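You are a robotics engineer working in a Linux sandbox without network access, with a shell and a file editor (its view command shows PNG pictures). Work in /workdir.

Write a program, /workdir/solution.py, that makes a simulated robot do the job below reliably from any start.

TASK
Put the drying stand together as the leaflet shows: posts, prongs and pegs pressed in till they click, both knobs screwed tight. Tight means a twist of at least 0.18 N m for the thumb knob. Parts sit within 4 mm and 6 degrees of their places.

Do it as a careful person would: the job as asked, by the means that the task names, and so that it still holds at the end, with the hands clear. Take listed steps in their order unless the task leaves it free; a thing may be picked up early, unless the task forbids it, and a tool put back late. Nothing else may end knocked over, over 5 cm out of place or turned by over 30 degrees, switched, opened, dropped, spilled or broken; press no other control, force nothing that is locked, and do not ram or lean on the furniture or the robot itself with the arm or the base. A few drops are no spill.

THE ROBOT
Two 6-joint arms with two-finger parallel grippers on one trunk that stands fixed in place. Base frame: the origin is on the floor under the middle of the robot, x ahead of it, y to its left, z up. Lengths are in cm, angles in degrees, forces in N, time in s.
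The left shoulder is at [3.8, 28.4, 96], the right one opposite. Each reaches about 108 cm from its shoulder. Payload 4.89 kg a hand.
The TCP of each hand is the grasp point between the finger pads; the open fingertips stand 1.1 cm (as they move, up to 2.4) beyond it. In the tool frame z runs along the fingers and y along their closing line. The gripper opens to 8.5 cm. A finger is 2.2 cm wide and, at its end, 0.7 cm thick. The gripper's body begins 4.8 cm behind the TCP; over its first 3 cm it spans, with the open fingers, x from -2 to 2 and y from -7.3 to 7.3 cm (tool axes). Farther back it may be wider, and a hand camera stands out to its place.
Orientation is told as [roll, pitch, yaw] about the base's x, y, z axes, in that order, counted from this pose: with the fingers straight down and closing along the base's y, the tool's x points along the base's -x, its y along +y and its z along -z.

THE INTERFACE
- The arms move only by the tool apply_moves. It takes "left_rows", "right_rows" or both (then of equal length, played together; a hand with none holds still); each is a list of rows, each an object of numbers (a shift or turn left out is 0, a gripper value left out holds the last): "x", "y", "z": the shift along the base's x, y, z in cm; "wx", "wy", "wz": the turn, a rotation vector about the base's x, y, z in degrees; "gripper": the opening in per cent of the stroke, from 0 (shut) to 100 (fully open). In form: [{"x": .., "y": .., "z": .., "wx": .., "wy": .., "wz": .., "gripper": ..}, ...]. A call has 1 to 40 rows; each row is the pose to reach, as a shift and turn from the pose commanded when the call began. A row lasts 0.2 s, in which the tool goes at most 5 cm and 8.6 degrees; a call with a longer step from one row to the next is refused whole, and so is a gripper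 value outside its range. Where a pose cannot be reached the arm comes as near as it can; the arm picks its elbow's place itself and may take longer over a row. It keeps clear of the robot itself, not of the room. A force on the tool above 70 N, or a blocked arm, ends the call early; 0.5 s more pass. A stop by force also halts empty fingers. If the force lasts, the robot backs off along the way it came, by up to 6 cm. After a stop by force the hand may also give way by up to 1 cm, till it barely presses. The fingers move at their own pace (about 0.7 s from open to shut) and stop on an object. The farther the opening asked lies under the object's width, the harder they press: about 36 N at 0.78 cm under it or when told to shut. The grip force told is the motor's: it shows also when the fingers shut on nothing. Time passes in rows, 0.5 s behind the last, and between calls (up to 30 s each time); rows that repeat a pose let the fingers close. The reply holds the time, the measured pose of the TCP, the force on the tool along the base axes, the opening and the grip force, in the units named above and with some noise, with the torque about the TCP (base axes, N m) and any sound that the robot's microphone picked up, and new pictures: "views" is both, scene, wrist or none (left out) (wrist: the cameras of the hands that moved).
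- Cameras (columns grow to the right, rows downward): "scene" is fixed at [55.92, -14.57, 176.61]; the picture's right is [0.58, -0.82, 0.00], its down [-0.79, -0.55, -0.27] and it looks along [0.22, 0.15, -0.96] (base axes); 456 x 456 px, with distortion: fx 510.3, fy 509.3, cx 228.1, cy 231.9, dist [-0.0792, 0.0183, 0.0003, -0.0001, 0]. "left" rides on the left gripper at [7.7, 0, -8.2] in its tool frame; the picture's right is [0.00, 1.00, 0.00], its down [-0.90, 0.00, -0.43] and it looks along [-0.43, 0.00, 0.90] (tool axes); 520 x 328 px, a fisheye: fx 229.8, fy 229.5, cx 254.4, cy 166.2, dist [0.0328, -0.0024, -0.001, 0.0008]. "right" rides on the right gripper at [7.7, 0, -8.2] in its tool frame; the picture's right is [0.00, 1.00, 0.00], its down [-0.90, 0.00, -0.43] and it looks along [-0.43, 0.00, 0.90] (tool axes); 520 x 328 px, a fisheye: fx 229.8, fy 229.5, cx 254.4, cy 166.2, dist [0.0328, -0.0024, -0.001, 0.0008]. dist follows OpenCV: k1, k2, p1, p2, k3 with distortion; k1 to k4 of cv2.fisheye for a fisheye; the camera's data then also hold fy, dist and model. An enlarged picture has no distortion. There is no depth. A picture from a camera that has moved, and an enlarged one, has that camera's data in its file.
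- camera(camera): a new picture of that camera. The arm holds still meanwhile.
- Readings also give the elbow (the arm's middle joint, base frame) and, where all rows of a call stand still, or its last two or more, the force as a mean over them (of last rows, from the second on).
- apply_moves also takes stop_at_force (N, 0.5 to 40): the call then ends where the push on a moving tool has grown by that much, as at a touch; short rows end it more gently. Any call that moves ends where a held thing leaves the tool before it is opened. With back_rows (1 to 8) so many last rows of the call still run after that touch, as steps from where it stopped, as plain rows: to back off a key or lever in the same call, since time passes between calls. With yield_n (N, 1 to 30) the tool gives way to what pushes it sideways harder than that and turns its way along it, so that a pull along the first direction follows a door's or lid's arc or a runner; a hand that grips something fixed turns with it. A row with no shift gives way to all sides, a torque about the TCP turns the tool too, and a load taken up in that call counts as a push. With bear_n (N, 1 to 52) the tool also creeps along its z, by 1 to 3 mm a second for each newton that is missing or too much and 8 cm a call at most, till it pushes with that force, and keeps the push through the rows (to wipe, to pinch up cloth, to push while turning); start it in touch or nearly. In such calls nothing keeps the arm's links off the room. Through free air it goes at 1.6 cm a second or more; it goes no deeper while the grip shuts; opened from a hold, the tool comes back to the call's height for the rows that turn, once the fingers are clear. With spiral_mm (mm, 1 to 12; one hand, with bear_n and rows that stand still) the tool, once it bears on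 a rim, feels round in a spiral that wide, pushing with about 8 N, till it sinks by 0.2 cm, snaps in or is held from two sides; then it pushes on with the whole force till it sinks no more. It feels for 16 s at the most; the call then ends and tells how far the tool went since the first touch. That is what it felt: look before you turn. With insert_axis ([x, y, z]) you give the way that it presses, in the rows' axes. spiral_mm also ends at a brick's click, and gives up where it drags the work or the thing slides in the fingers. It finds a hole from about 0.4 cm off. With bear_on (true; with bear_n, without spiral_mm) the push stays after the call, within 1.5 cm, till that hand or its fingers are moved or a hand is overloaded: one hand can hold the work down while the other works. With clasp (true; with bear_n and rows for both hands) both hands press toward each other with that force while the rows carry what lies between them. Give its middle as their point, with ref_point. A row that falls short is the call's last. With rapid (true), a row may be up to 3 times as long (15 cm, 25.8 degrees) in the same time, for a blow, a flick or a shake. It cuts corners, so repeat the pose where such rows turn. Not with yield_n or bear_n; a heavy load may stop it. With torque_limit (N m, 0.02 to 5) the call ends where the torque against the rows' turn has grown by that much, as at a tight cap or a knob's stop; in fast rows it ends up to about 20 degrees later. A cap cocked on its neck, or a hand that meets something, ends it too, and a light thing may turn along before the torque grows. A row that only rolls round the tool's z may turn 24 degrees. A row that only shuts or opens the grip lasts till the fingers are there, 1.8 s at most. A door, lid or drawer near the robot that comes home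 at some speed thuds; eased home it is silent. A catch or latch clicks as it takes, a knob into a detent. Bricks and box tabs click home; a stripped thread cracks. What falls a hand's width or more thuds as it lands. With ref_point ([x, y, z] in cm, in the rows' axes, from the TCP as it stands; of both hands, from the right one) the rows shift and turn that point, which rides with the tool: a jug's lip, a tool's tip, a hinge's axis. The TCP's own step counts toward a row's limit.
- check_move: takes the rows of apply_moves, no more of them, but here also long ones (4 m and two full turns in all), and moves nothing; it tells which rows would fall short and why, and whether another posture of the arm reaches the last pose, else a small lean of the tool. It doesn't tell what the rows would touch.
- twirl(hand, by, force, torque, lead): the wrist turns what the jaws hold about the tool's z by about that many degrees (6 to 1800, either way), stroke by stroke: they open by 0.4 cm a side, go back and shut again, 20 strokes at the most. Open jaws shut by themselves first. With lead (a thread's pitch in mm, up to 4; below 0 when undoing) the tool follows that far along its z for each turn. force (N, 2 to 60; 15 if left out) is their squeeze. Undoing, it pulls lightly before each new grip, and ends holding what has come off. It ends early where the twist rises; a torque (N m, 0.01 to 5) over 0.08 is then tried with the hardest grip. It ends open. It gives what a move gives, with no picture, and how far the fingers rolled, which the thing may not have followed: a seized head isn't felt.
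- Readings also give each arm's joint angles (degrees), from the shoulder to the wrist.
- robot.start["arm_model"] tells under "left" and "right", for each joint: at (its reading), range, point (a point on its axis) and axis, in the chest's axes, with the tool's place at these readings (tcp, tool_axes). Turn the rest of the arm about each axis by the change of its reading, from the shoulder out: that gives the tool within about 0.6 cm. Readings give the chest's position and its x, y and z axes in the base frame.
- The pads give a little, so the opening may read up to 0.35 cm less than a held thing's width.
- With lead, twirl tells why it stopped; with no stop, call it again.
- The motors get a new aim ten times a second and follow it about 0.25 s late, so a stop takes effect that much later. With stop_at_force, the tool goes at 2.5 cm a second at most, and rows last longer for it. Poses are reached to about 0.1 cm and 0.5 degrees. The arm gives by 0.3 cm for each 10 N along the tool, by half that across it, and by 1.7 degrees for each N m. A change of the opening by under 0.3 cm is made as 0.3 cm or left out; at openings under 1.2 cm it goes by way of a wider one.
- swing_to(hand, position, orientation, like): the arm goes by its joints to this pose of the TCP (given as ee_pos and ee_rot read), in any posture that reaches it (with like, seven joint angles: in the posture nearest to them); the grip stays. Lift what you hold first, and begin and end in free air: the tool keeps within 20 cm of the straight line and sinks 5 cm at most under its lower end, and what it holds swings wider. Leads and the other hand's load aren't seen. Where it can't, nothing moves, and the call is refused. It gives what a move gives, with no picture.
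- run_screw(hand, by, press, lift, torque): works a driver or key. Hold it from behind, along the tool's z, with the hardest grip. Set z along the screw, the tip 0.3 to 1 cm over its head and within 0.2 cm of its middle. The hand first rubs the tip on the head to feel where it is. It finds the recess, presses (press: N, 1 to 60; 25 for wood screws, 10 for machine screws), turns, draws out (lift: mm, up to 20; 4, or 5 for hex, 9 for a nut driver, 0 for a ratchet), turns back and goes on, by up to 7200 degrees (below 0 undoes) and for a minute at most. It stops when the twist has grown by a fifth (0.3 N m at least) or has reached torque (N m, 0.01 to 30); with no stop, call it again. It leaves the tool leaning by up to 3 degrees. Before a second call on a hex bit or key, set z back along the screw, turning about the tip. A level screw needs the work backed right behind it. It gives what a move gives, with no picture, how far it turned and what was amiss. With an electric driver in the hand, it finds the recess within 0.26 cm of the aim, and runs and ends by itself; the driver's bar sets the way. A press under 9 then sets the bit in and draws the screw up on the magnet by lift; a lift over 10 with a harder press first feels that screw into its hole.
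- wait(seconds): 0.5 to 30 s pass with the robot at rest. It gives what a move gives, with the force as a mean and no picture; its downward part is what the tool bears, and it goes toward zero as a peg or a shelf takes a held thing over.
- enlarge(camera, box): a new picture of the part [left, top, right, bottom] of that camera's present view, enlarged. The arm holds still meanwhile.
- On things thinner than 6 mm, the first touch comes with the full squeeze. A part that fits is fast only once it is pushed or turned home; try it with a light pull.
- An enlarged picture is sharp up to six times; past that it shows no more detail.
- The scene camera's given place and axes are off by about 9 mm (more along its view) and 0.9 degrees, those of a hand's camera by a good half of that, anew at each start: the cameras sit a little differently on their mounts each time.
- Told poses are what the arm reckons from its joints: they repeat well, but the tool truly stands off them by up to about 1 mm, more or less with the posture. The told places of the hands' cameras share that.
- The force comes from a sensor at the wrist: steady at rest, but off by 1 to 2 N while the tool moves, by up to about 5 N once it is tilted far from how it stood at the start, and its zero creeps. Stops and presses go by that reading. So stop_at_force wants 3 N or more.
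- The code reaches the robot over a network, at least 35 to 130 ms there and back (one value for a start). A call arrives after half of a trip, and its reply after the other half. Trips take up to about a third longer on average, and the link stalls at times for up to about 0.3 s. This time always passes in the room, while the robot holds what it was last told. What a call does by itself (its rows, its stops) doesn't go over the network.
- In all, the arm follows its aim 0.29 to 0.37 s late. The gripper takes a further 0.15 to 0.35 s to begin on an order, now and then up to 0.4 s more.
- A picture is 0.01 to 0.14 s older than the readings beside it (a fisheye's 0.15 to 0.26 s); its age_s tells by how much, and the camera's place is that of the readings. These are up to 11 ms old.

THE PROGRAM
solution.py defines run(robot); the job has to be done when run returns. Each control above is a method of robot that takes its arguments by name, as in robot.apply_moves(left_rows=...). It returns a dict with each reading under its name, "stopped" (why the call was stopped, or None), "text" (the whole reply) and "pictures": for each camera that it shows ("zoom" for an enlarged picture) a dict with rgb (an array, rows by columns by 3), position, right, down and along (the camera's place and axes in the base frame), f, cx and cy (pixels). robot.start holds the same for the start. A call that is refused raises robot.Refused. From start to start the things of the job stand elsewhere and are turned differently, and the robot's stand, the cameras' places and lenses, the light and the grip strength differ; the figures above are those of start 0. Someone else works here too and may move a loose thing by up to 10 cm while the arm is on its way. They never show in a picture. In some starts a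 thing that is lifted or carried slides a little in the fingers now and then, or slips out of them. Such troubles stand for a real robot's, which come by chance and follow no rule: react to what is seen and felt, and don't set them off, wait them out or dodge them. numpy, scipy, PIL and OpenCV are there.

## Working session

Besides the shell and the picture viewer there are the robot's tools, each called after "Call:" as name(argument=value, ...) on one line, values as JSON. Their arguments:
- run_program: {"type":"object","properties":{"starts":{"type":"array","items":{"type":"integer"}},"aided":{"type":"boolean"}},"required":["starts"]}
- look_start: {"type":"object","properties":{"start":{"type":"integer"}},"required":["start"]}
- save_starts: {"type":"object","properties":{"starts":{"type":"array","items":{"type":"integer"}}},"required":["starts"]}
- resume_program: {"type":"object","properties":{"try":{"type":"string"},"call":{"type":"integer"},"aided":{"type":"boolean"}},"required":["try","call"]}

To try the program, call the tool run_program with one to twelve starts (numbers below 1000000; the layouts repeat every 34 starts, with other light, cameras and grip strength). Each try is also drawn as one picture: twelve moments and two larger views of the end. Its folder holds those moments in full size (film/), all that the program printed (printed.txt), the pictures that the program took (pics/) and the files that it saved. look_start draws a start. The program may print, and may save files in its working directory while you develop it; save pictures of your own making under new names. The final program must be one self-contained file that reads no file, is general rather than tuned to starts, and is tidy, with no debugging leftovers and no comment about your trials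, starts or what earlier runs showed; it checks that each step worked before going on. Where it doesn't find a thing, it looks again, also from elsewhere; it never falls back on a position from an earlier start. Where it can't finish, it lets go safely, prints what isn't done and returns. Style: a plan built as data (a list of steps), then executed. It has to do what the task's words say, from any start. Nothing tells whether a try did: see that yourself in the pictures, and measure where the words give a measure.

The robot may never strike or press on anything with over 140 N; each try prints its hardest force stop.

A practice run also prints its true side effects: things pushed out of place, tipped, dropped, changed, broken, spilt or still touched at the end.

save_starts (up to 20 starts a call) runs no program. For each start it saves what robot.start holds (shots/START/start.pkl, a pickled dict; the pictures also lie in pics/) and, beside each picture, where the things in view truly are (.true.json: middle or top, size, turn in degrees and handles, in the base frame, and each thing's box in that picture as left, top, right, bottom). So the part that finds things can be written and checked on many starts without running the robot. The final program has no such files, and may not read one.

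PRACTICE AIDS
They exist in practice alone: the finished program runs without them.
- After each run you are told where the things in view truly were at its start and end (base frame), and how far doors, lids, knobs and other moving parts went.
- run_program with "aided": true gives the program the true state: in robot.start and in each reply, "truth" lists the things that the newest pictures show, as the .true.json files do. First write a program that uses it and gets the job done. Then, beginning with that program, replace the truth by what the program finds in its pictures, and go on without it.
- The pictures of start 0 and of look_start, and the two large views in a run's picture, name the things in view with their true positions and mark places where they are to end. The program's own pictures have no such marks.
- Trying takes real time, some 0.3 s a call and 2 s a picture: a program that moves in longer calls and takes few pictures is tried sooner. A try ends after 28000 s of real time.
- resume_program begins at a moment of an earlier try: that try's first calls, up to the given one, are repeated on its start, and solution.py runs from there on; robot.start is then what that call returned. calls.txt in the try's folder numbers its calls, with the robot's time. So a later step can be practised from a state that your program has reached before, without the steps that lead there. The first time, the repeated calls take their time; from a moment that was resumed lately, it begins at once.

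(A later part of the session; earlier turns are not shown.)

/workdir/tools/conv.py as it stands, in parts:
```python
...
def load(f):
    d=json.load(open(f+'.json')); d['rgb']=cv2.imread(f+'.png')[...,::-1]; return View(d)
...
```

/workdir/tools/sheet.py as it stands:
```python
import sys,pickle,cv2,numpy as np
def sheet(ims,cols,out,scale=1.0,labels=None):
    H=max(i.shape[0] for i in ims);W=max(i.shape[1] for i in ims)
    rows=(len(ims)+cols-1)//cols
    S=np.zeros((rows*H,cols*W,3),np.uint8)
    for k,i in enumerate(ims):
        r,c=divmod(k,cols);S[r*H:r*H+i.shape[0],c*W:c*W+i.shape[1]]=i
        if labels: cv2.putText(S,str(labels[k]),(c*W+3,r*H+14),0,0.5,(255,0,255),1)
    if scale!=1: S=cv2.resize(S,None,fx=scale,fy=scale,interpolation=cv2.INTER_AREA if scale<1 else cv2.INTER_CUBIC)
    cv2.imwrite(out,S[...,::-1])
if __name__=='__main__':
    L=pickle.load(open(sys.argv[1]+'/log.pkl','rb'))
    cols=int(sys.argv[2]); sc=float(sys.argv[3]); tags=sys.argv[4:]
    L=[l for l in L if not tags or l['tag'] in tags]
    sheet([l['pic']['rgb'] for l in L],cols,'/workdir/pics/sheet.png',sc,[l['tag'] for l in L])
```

View /workdir/start0/pics/000_scene.png

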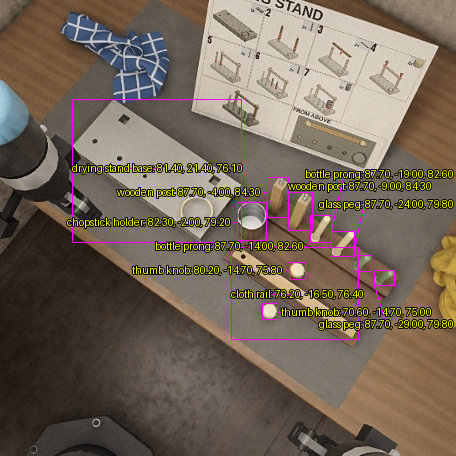

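```bash
cd /workdir; cat > tools/layouts.py <<'EOF'
import json,pickle,glob,numpy as np
def truth(s):
    T={}
    out=[]
    for cam in('scene','left','right'):
        for t in json.load(open(f'/workdir/shots/{s}/pics/000_{cam}.true.json'))['things']:
            k=(t['name'],tuple(t['centre']))
            if k not in T: T[k]=1; out.append(t)
    return out
def start(s): return pickle.load(open(f'/workdir/shots/{s}/start.pkl','rb'))
if __name__=='__main__':
    for s in range(24):
        T=truth(s); st=start(s)
        f=lambda n:' '.join('(%.1f,%.1f,%.1f y%d%s)'%(*t['centre'],t['yaw'],' t%d'%t['tilt'] if t['tilt'] else '') for t in T if n in t['name'])
        print(s,'B',f('base'),'R',f('rail'),'H',f('holder'),'K',f('knob'),'P',f('post')[:22], len(T), 'cam',np.round(st['pictures']['scene']['position']))
EOF
python3 tools/layouts.py; python3 -c "
import sys; sys.path.insert(0,'tools')
from layouts import *
s=start(0); print(s.keys()); print(s['arm_model']); print({k:v for k,v in s['pictures']['left'].items() if k!='rgb'})
for i in range(0,24,3): s=start(i); print(i,s['left_ee_pos'],s['right_ee_pos'],s['chest position'],s['left_ee_rot'])
"
```

```text
0 B (81.4,21.4,76.1 y-91) R (76.2,-16.5,76.4 y-90) H (82.3,-2.0,79.2 y1) K (70.6,-14.7,75.0 y-93) (80.2,-14.7,75.8 y178) P (87.7,-4.0,84.3 y-90)  11 cam [ 56. -15. 177.]
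1 B (81.2,21.5,76.1 y-89) R (76.2,-16.5,76.4 y-90) H (81.3,-6.5,79.2 y180) K (81.7,-16.2,75.8 y-160) (65.6,-12.8,75.0 y133) P (87.7,-4.0,84.3 y-90)  14 cam [ 31.  27. 164.]
2 B (80.6,18.7,76.1 y7) R (76.2,-16.5,76.4 y-90) H (81.3,-6.5,79.2 y180) K (69.7,-17.3,75.0 y67) (82.9,-17.0,75.8 y115) P (87.7,-4.0,84.3 y-90)  11 cam [ 62.  12. 174.]
3 B (81.3,27.8,76.1 y-91) R (76.2,-6.5,76.4 y-90) H (81.3,3.5,79.2 y180) K (65.3,-5.2,75.0 y-4) (69.2,-10.8,75.0 y60) P (87.7,6.0,84.3 y-90) ( 11 cam [ 55.   3. 174.]
4 B (76.3,39.6,76.1 y103) R (70.9,-11.6,74.6 y-98) H (74.9,10.4,79.2 y-78) K (78.1,-11.5,75.8 y-165) (83.2,-1.6,75.8 y143) P (87.7,11.0,84.3 y-90)  13 cam [ 63.   3. 181.]
5 B (80.5,26.5,76.1 y-173) R (76.2,-11.5,76.4 y-90) H (81.3,-1.5,79.2 y180) K (69.3,-20.9,75.0 y28) (68.5,-8.7,75.0 y163) P (87.7,1.0,84.3 y-90) ( 12 cam [ 59.  14. 178.]
6 B (81.6,27.0,76.1 y3) R (76.2,-11.5,76.4 y-90) H (81.3,-1.5,79.2 y180) K (71.3,-18.9,75.0 y46) (80.3,-13.6,75.8 y-105) P (87.7,1.0,84.3 y-90) ( 11 cam [ 65. -79. 177.]
7 B (79.9,13.9,76.1 y-176) R (76.2,-21.5,76.4 y-90) H (81.3,-11.5,79.2 y180) K (64.4,-23.0,75.0 y-5) (81.7,-33.5,75.8 y180) P (87.7,-9.0,84.3 y-90)  11 cam [ 62.  -4. 174.]
8 B (83.2,25.5,76.1 y-91) R (75.3,-23.3,76.1 y-93 t6) H (82.4,-2.5,79.2 y79) K (83.3,-13.5,75.8 y-65) (81.7,-23.5,75.8 y180) P (87.7,1.0,84.3 y-90) ( 12 cam [ 56.  14. 179.]
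9 B (77.1,26.5,76.1 y-82) R (70.8,-15.4,75.1 y103 t6) H (81.3,-1.5,79.2 y180) K (79.6,-14.4,75.8 y-17) (82.5,-8.0,75.8 y98) P (87.7,1.0,84.3 y-90) ( 13 cam [ 63.   3. 177.]
10 B (87.8,14.3,76.1 y-90) R (75.1,-21.6,75.0 y102 t26) H (86.3,-11.5,79.2 y-180) K (83.1,-20.9,75.8 y-107) (84.0,-34.6,75.8 y-91) P (92.7,-9.0,84.3 y-90)  11 cam [ 60.  14. 179.]
11 B (81.4,16.0,76.1 y-93) R (76.2,-21.5,76.4 y-90) H (81.3,-11.5,79.2 y180) K (80.7,-18.2,75.8 y175) (69.1,-23.4,75.0 y-44) P (87.7,-9.0,84.3 y-90)  11 cam [ 51.  14. 174.]
12 B (81.9,29.6,76.1 y-98) R (67.2,-10.1,74.6 y88) H (81.3,3.5,79.2 y180) K (72.1,-19.7,75.0 y-7) (83.7,-21.5,75.8 y-75) P (87.7,6.0,84.3 y-90) ( 11 cam [ 69.  42. 176.]
13 B (76.1,28.9,76.1 y-94) R (71.9,-13.9,75.1 y-86 t90) H (81.3,-1.5,79.2 y180) K (82.5,-7.3,75.8 y-77) (80.8,-21.8,75.8 y-153) P (87.7,1.0,84.3 y-90) ( 13 cam [ 40. -10. 206.]
14 B (75.3,34.5,76.1 y-69) R (76.2,-1.5,76.4 y-90) H (81.3,8.5,79.2 y180) K (68.9,0.7,75.0 y-92) (81.7,-13.5,75.8 y180) P (87.7,11.0,84.3 y-90)  12 cam [ 48.  19. 173.]
15 B (87.6,14.0,76.1 y-94) R (81.2,-21.5,76.4 y-90) H (86.3,-11.5,79.2 y180) K (73.8,-29.4,75.0 y-75) (88.2,-17.9,75.8 y-18) P (92.7,-9.0,84.3 y-90)  11 cam [ 73. -28. 172.]
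16 B (79.1,24.9,76.1 y-87) R (76.2,-11.5,76.4 y-90) H (81.3,-1.5,79.2 y180) K (70.0,-8.6,75.0 y105) (68.8,-18.9,75.0 y52) P (87.7,1.0,84.3 y-90) ( 13 cam [ 47.   6. 172.]
17 B (76.3,37.7,76.1 y105) R (70.7,-13.7,74.6 y-83) H (80.3,9.7,79.2 y-163) K (77.5,-15.5,75.8 y-18) (82.8,-17.6,75.6 y119 t31) P (87.7,11.0,84.3 y-90)  11 cam [ 56.   8. 180.]
18 B (79.3,27.7,76.1 y89) R (76.2,-11.5,76.4 y-90) H (81.3,-1.5,79.2 y180) K (82.8,-9.0,75.8 y16) (69.2,-6.1,75.0 y-65) P (87.7,1.0,84.3 y-90) ( 11 cam [ 62.  -2. 175.]
19 B (77.2,30.4,76.1 y-80) R (76.2,-6.5,76.4 y-90) H (81.3,3.5,79.2 y180) K (68.9,-14.5,75.0 y154) (81.6,-20.2,75.8 y101) P (87.7,6.0,84.3 y-90) ( 12 cam [ 59.   2. 180.]
20 B (83.4,23.4,76.1 y-89) R (76.2,-11.5,76.4 y-90) H (81.3,-1.5,79.2 y180) K (69.2,-13.7,75.0 y20) (81.0,-7.5,75.8 y104) P (87.7,1.0,84.3 y-90) ( 12 cam [ 50.  11. 173.]
21 B (83.5,30.0,76.1 y-90) R (76.2,-6.5,76.4 y-90) H (82.1,8.3,79.2 y-85) K (71.2,-7.4,75.0 y-104) (65.5,-6.7,75.0 y25) P (87.7,6.0,84.3 y-90) ( 13 cam [ 47.   9. 176.]
22 B (80.8,7.4,76.1 y-2) R (72.0,-32.3,75.2 y-111 t6) H (76.7,-6.9,79.2 y16) K (82.1,-23.2,75.8 y-87) (83.3,-35.9,75.8 y115) P (87.7,-9.0,84.3 y-90)  11 cam [ 55. -36. 175.]
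23 B (81.0,23.4,76.1 y-85) R (70.0,-9.9,75.0 y103 t6) H (81.3,-1.5,79.2 y180) K (79.9,-13.1,75.8 y-15) (71.4,-27.8,75.0 y6) P (87.7,1.0,84.3 y-90) ( 13 cam [ 56.   9. 176.]
dict_keys(['stopped', 'text', 'time', 'left_ee_pos', 'left_ee_rot', 'left_contact_force', 'left_ft_torque', 'left_finger_gap', 'left_grasp_force', 'left_joint angles', 'left_elbow', 'right_ee_pos', 'right_ee_rot', 'right_contact_force', 'right_ft_torque', 'right_finger_gap', 'right_grasp_force', 'right_joint angles', 'right_elbow', 'chest position', 'chest axes', 'pictures', 'arm_model'])
{'left': {'at': [9.2, 15.72, 0.0, 88.46, 104.16, 89.96, 9.19], 'range': [[-170.0, 170.0], [-95.0, 112.0], [0.0, 0.0], [2.0, 164.0], [-66.0, 273.0], [-170.0, 170.0], [-175.0, 175.0]], 'point': [[6.0, 42.0, 0.0], [3.79, 28.38, 0.0], [3.79, 28.38, 0.0], [17.25, 39.47, 40.91], [54.77, 33.39, 31.31], [52.74, 20.85, 31.31], [62.61, 19.25, 21.31]], 'axis': [[0.0, 0.0, -1.0], [0.1599, 0.9871, 0.0], [0.0, 0.0, 0.0], [0.1599, 0.9871, 0.0], [-0.1599, -0.9871, 0.0], [0.9871, -0.1599, -0.0003], [0.0005, 0.0007, 1.0]], 'slides': [False, False, False, False, False, False, False], 'tcp': [62.6, 19.24, 7.1], 'tool_axes': [[-1.0, 0.0003, 0.0005], [0.0003, 1.0, -0.0007], [-0.0005, -0.0007, -1.0]]}, 'right': {'at': [-4.77, 0.43, 0.0, 102.79, 103.2, 89.99, -4.76], 'range': [[-170.0, 170.0], [-95.0, 112.0], [0.0, 0.0], [2.0, 164.0], [-66.0, 273.0], [-170.0, 170.0], [-175.0, 175.0]], 'point': [[6.0, -42.0, 0.0], [7.15, -28.25, 0.0], [7.15, -28.25, 0.0], [6.38, -41.33, 42.5], [44.41, -44.5, 33.53], [45.46, -31.84, 33.53], [55.42, -32.67, 23.53]], 'axis': [[0.0, 0.0, 1.0], [0.0831, 0.9965, 0.0], [0.0, 0.0, 0.0], [0.0831, 0.9965, 0.0], [-0.0831, -0.9965, 0.0], [-0.9965, 0.0831, 0.0004], [-0.0004, 0.0002, -1.0]], 'slides': [False, False, False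, False, False, False, False], 'tcp': [55.42, -32.67, 9.32], 'tool_axes': [[-1.0, 0.0, 0.0004], [0.0, 1.0, 0.0002], [-0.0004, 0.0002, -1.0]]}}
{'position': array([ 54.97,  19.21, 111.28]), 'right': array([ 0.0014,  1.    , -0.0011]), 'down': array([ 9.023e-01, -8.000e-04,  4.311e-01]), 'along': array([ 0.4311, -0.0015, -0.9023]), 'f': 229.8, 'cx': 254.4, 'cy': 166.2, 'fy': 229.5, 'dist': array([ 0.0328, -0.0024, -0.001 ,  0.0008]), 'model': 'fisheye', 'age_s': 0.218}
0 [62.61, 19.24, 103.11] [55.41, -32.69, 105.31] [-0.0, -0.0, 96.01] [0.0, 0.0, 0.0]
3 [59.86, 26.07, 108.23] [61.25, -23.02, 109.69] [-0.01, 0.01, 96.0] [0.0, 0.0, -0.1]
6 [59.57, 26.39, 100.65] [51.51, -22.07, 105.98] [0.01, 0.01, 96.0] [0.0, 0.0, 0.0]
9 [52.61, 19.33, 101.63] [67.25, -31.98, 103.39] [-0.01, 0.01, 96.01] [0.0, 0.0, 0.0]
12 [58.23, 26.87, 106.16] [60.28, -24.83, 109.55] [-0.0, -0.01, 96.02] [0.0, 0.0, 0.0]
15 [53.79, 15.97, 104.29] [49.76, -25.8, 103.32] [-0.01, -0.0, 95.99] [-0.1, -0.1, 0.1]
18 [65.25, 32.76, 99.18] [52.63, -19.16, 106.85] [-0.01, 0.01, 96.0] [0.0, -0.1, -0.1]
21 [65.13, 35.62, 105.23] [64.66, -25.21, 99.49] [0.01, 0.01, 96.01] [0.0, 0.0, -0.1]
```

```bash
cd /workdir; cat > tools/t1.py <<'EOF'
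import sys; sys.path.insert(0,'tools')
from layouts import *
from sheet import sheet
sheet([start(s)['pictures']['scene']['rgb'] for s in range(0,12)],4,'pics/s0.png',1.0,list(range(12)))
sheet([start(s)['pictures']['scene']['rgb'] for s in range(12,24)],4,'pics/s1.png',1.0,list(range(12,24)))
EOF
python3 tools/t1.py; ls runs/003_start0/pics; python3 - <<'EOF'
import pickle
for r in ('004','005','006','007','008','013'):
    L=pickle.load(open(f'/workdir/runs/{r}_start0/log.pkl','rb'))
    print(r,[(l['tag'],l['cam'][0],l['box'] is not None) for l in L])
EOF
```

```text
000_left.json
000_left.png
000_right.json
000_right.png
000_scene.json
000_scene.png
001_zoom.json
001_zoom.png
002_zoom.json
002_zoom.png
003_zoom.json
003_zoom.png
004_zoom.json
004_zoom.png
005_zoom.json
005_zoom.png
006_zoom.json
006_zoom.png
007_zoom.json
007_zoom.png
008_zoom.json
008_zoom.png
009_zoom.json
009_zoom.png
010_zoom.json
010_zoom.png
011_zoom.json
011_zoom.png
004 [('v0', 'l', False), ('v0z', 'l', True), ('v0z2', 'l', True), ('s0', 's', False), ('v1', 'l', False), ('v2', 'l', False), ('v3', 'l', False), ('v4', 'l', False), ('v4z', 'l', True), ('v4z2', 'l', True), ('s4', 's', False), ('v5', 'l', False), ('closed', 'l', False), ('side', 's', False), ('sidez', 's', True)]
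005 [('c0', 'l', False), ('c1', 'l', True), ('c2', 'l', True), ('c3', 'l', True), ('c4', 'l', True), ('c5', 'l', True), ('hover', 'l', False), ('hoverz', 'l', True), ('at', 'l', False), ('gripped', 'l', False), ('lift', 'l', False), ('liftz', 'l', True), ('above', 'l', False), ('abovez', 'l', True), ('touchz', 'l', True), ('inz', 'l', True), ('after', 'l', False)]
006 [('lift0', 'l', True), ('above0', 'l', True), ('after0', 'l', False), ('lift1', 'l', True), ('above1', 'l', True), ('after1', 'l', False)]
007 [('railhover', 'l', False), ('railgrip', 'l', False), ('railabove', 'l', False), ('railabove2', 'l', False), ('railabove2z', 'l', True), ('raildown', 'l', False), ('railon', 'l', False), ('knobhover', 'l', True), ('knobgrip', 'l', True), ('knobabove', 'l', True), ('knobtouch', 'l', True)]
008 [('railhover', 'l', False), ('railgrip', 'l', False), ('railabove', 'l', False), ('railabove2', 'l', False), ('railabove2z', 'l', True), ('raildown', 'l', False), ('railon', 'l', False), ('knobhover', 'l', True), ('knobgrip', 'l', True), ('knobabove', 'l', True), ('knobtouch', 'l', True), ('tw0', 'l', True), ('tw1', 'l', True), ('tw2', 'l', True), ('tw3', 'l', True)]
013 [('postabove', 'l', True), ('postrim0', 'l', True), ('postrim1', 'l', True), ('postrim2', 'l', True), ('postin', 'l', True), ('pronghover', 'r', True), ('prongabove', 'r', True), ('prongrim1', 'r', True), ('prongrim2', 'r', True), ('prongin', 'r', True), ('peghover', 'r', True), ('pegabove', 'r', True), ('pegrim0', 'r', True), ('pegrim1', 'r', True), ('pegrim2', 'r', True), ('pegin', 'r', True)]
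```

View /workdir/pics/s0.png

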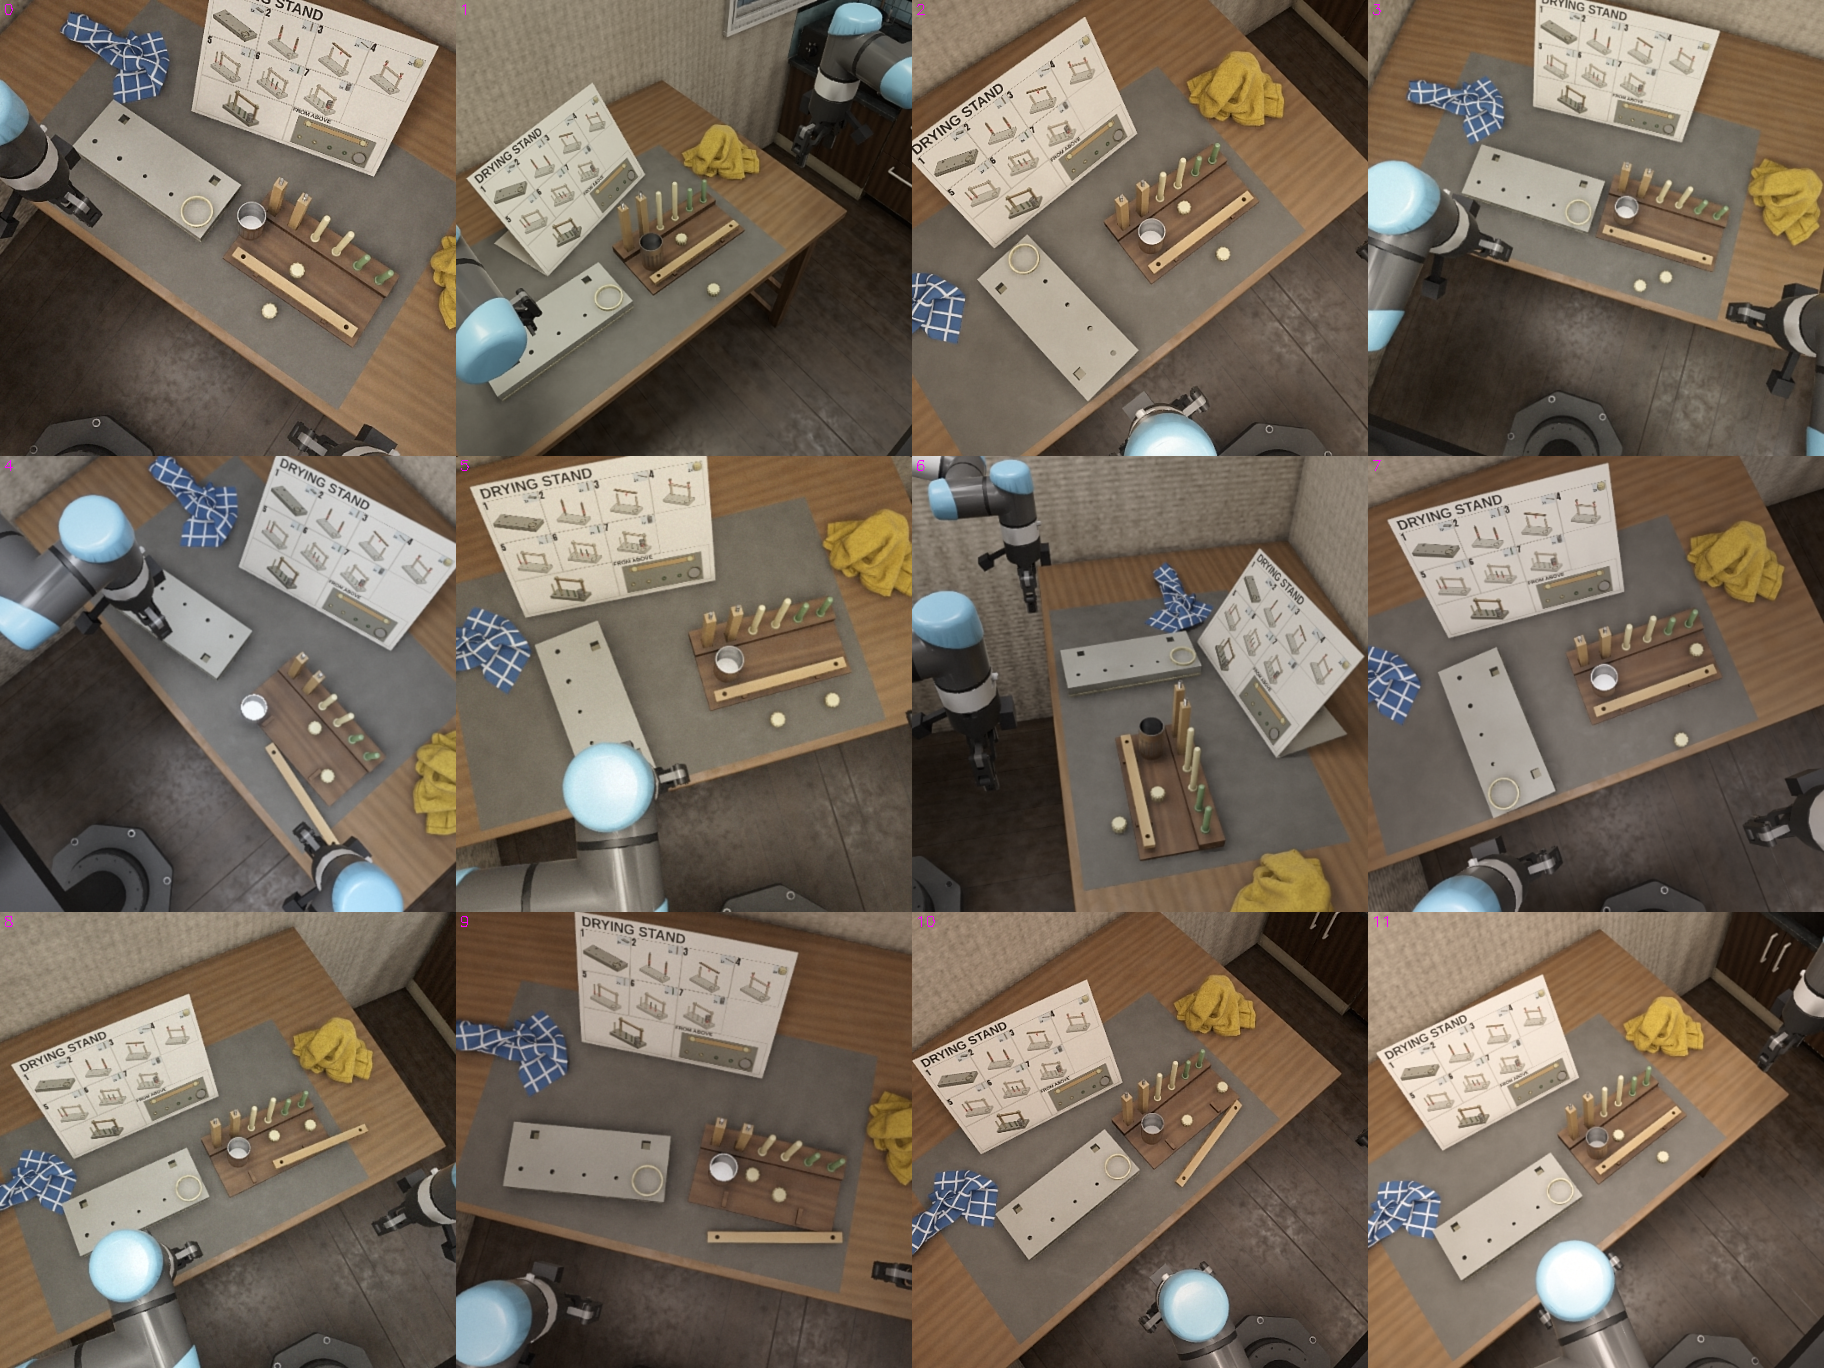

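View /workdir/pics/s1.png

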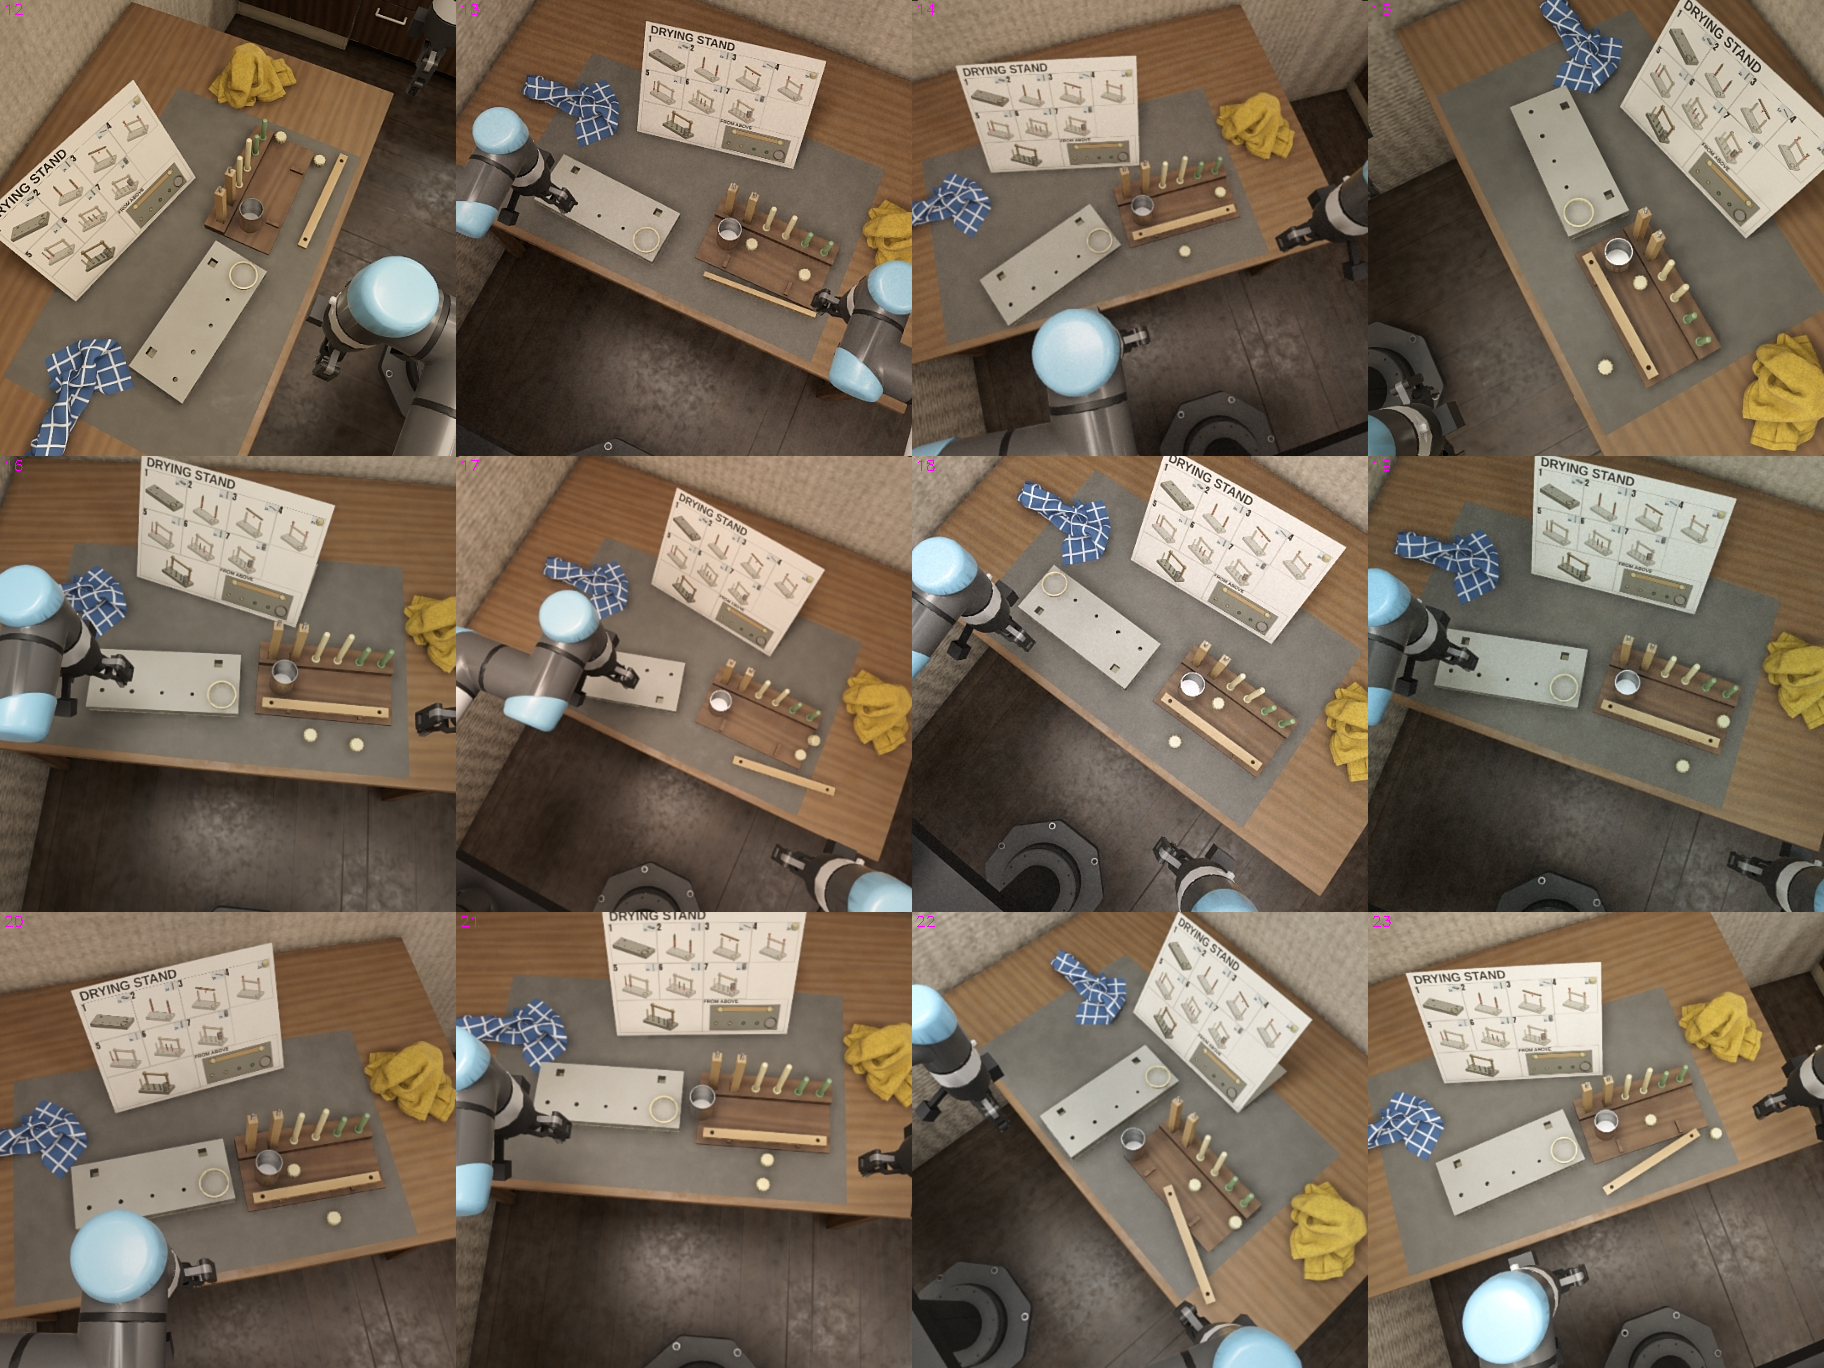

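```bash
cd /workdir; python3 tools/sheet.py runs/013_start0 4 0.8
```

```text
(no output)
```

View /workdir/pics/sheet.png

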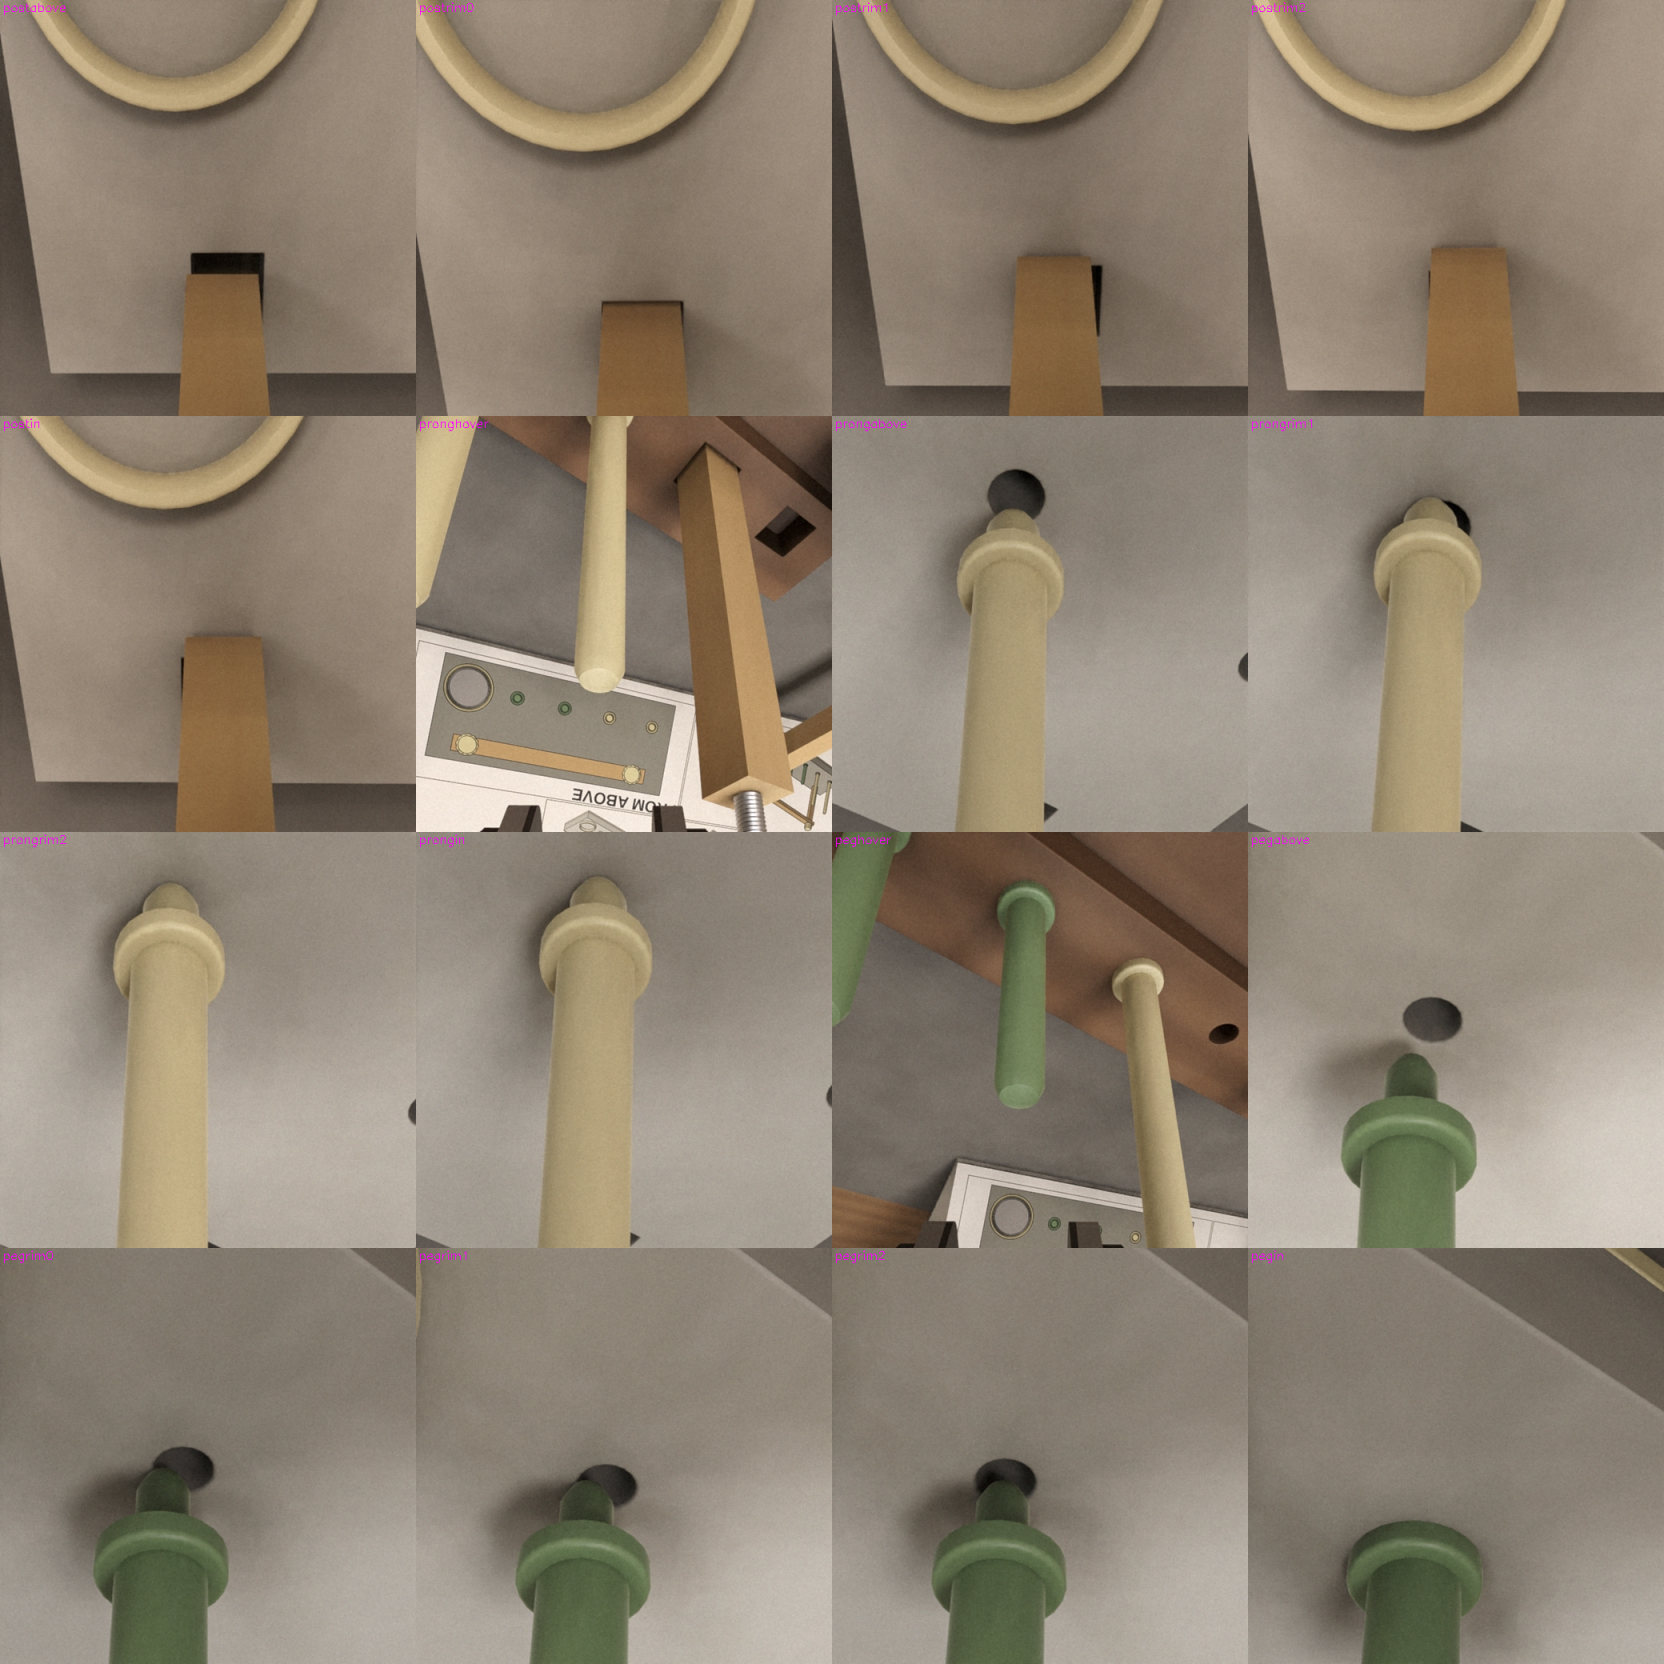

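```bash
cd /workdir; python3 tools/sheet.py runs/008_start0 4 0.8 railhover railgrip railabove railabove2 railabove2z raildown railon knobhover knobgrip knobabove knobtouch tw0
```

```text
(no output)
```

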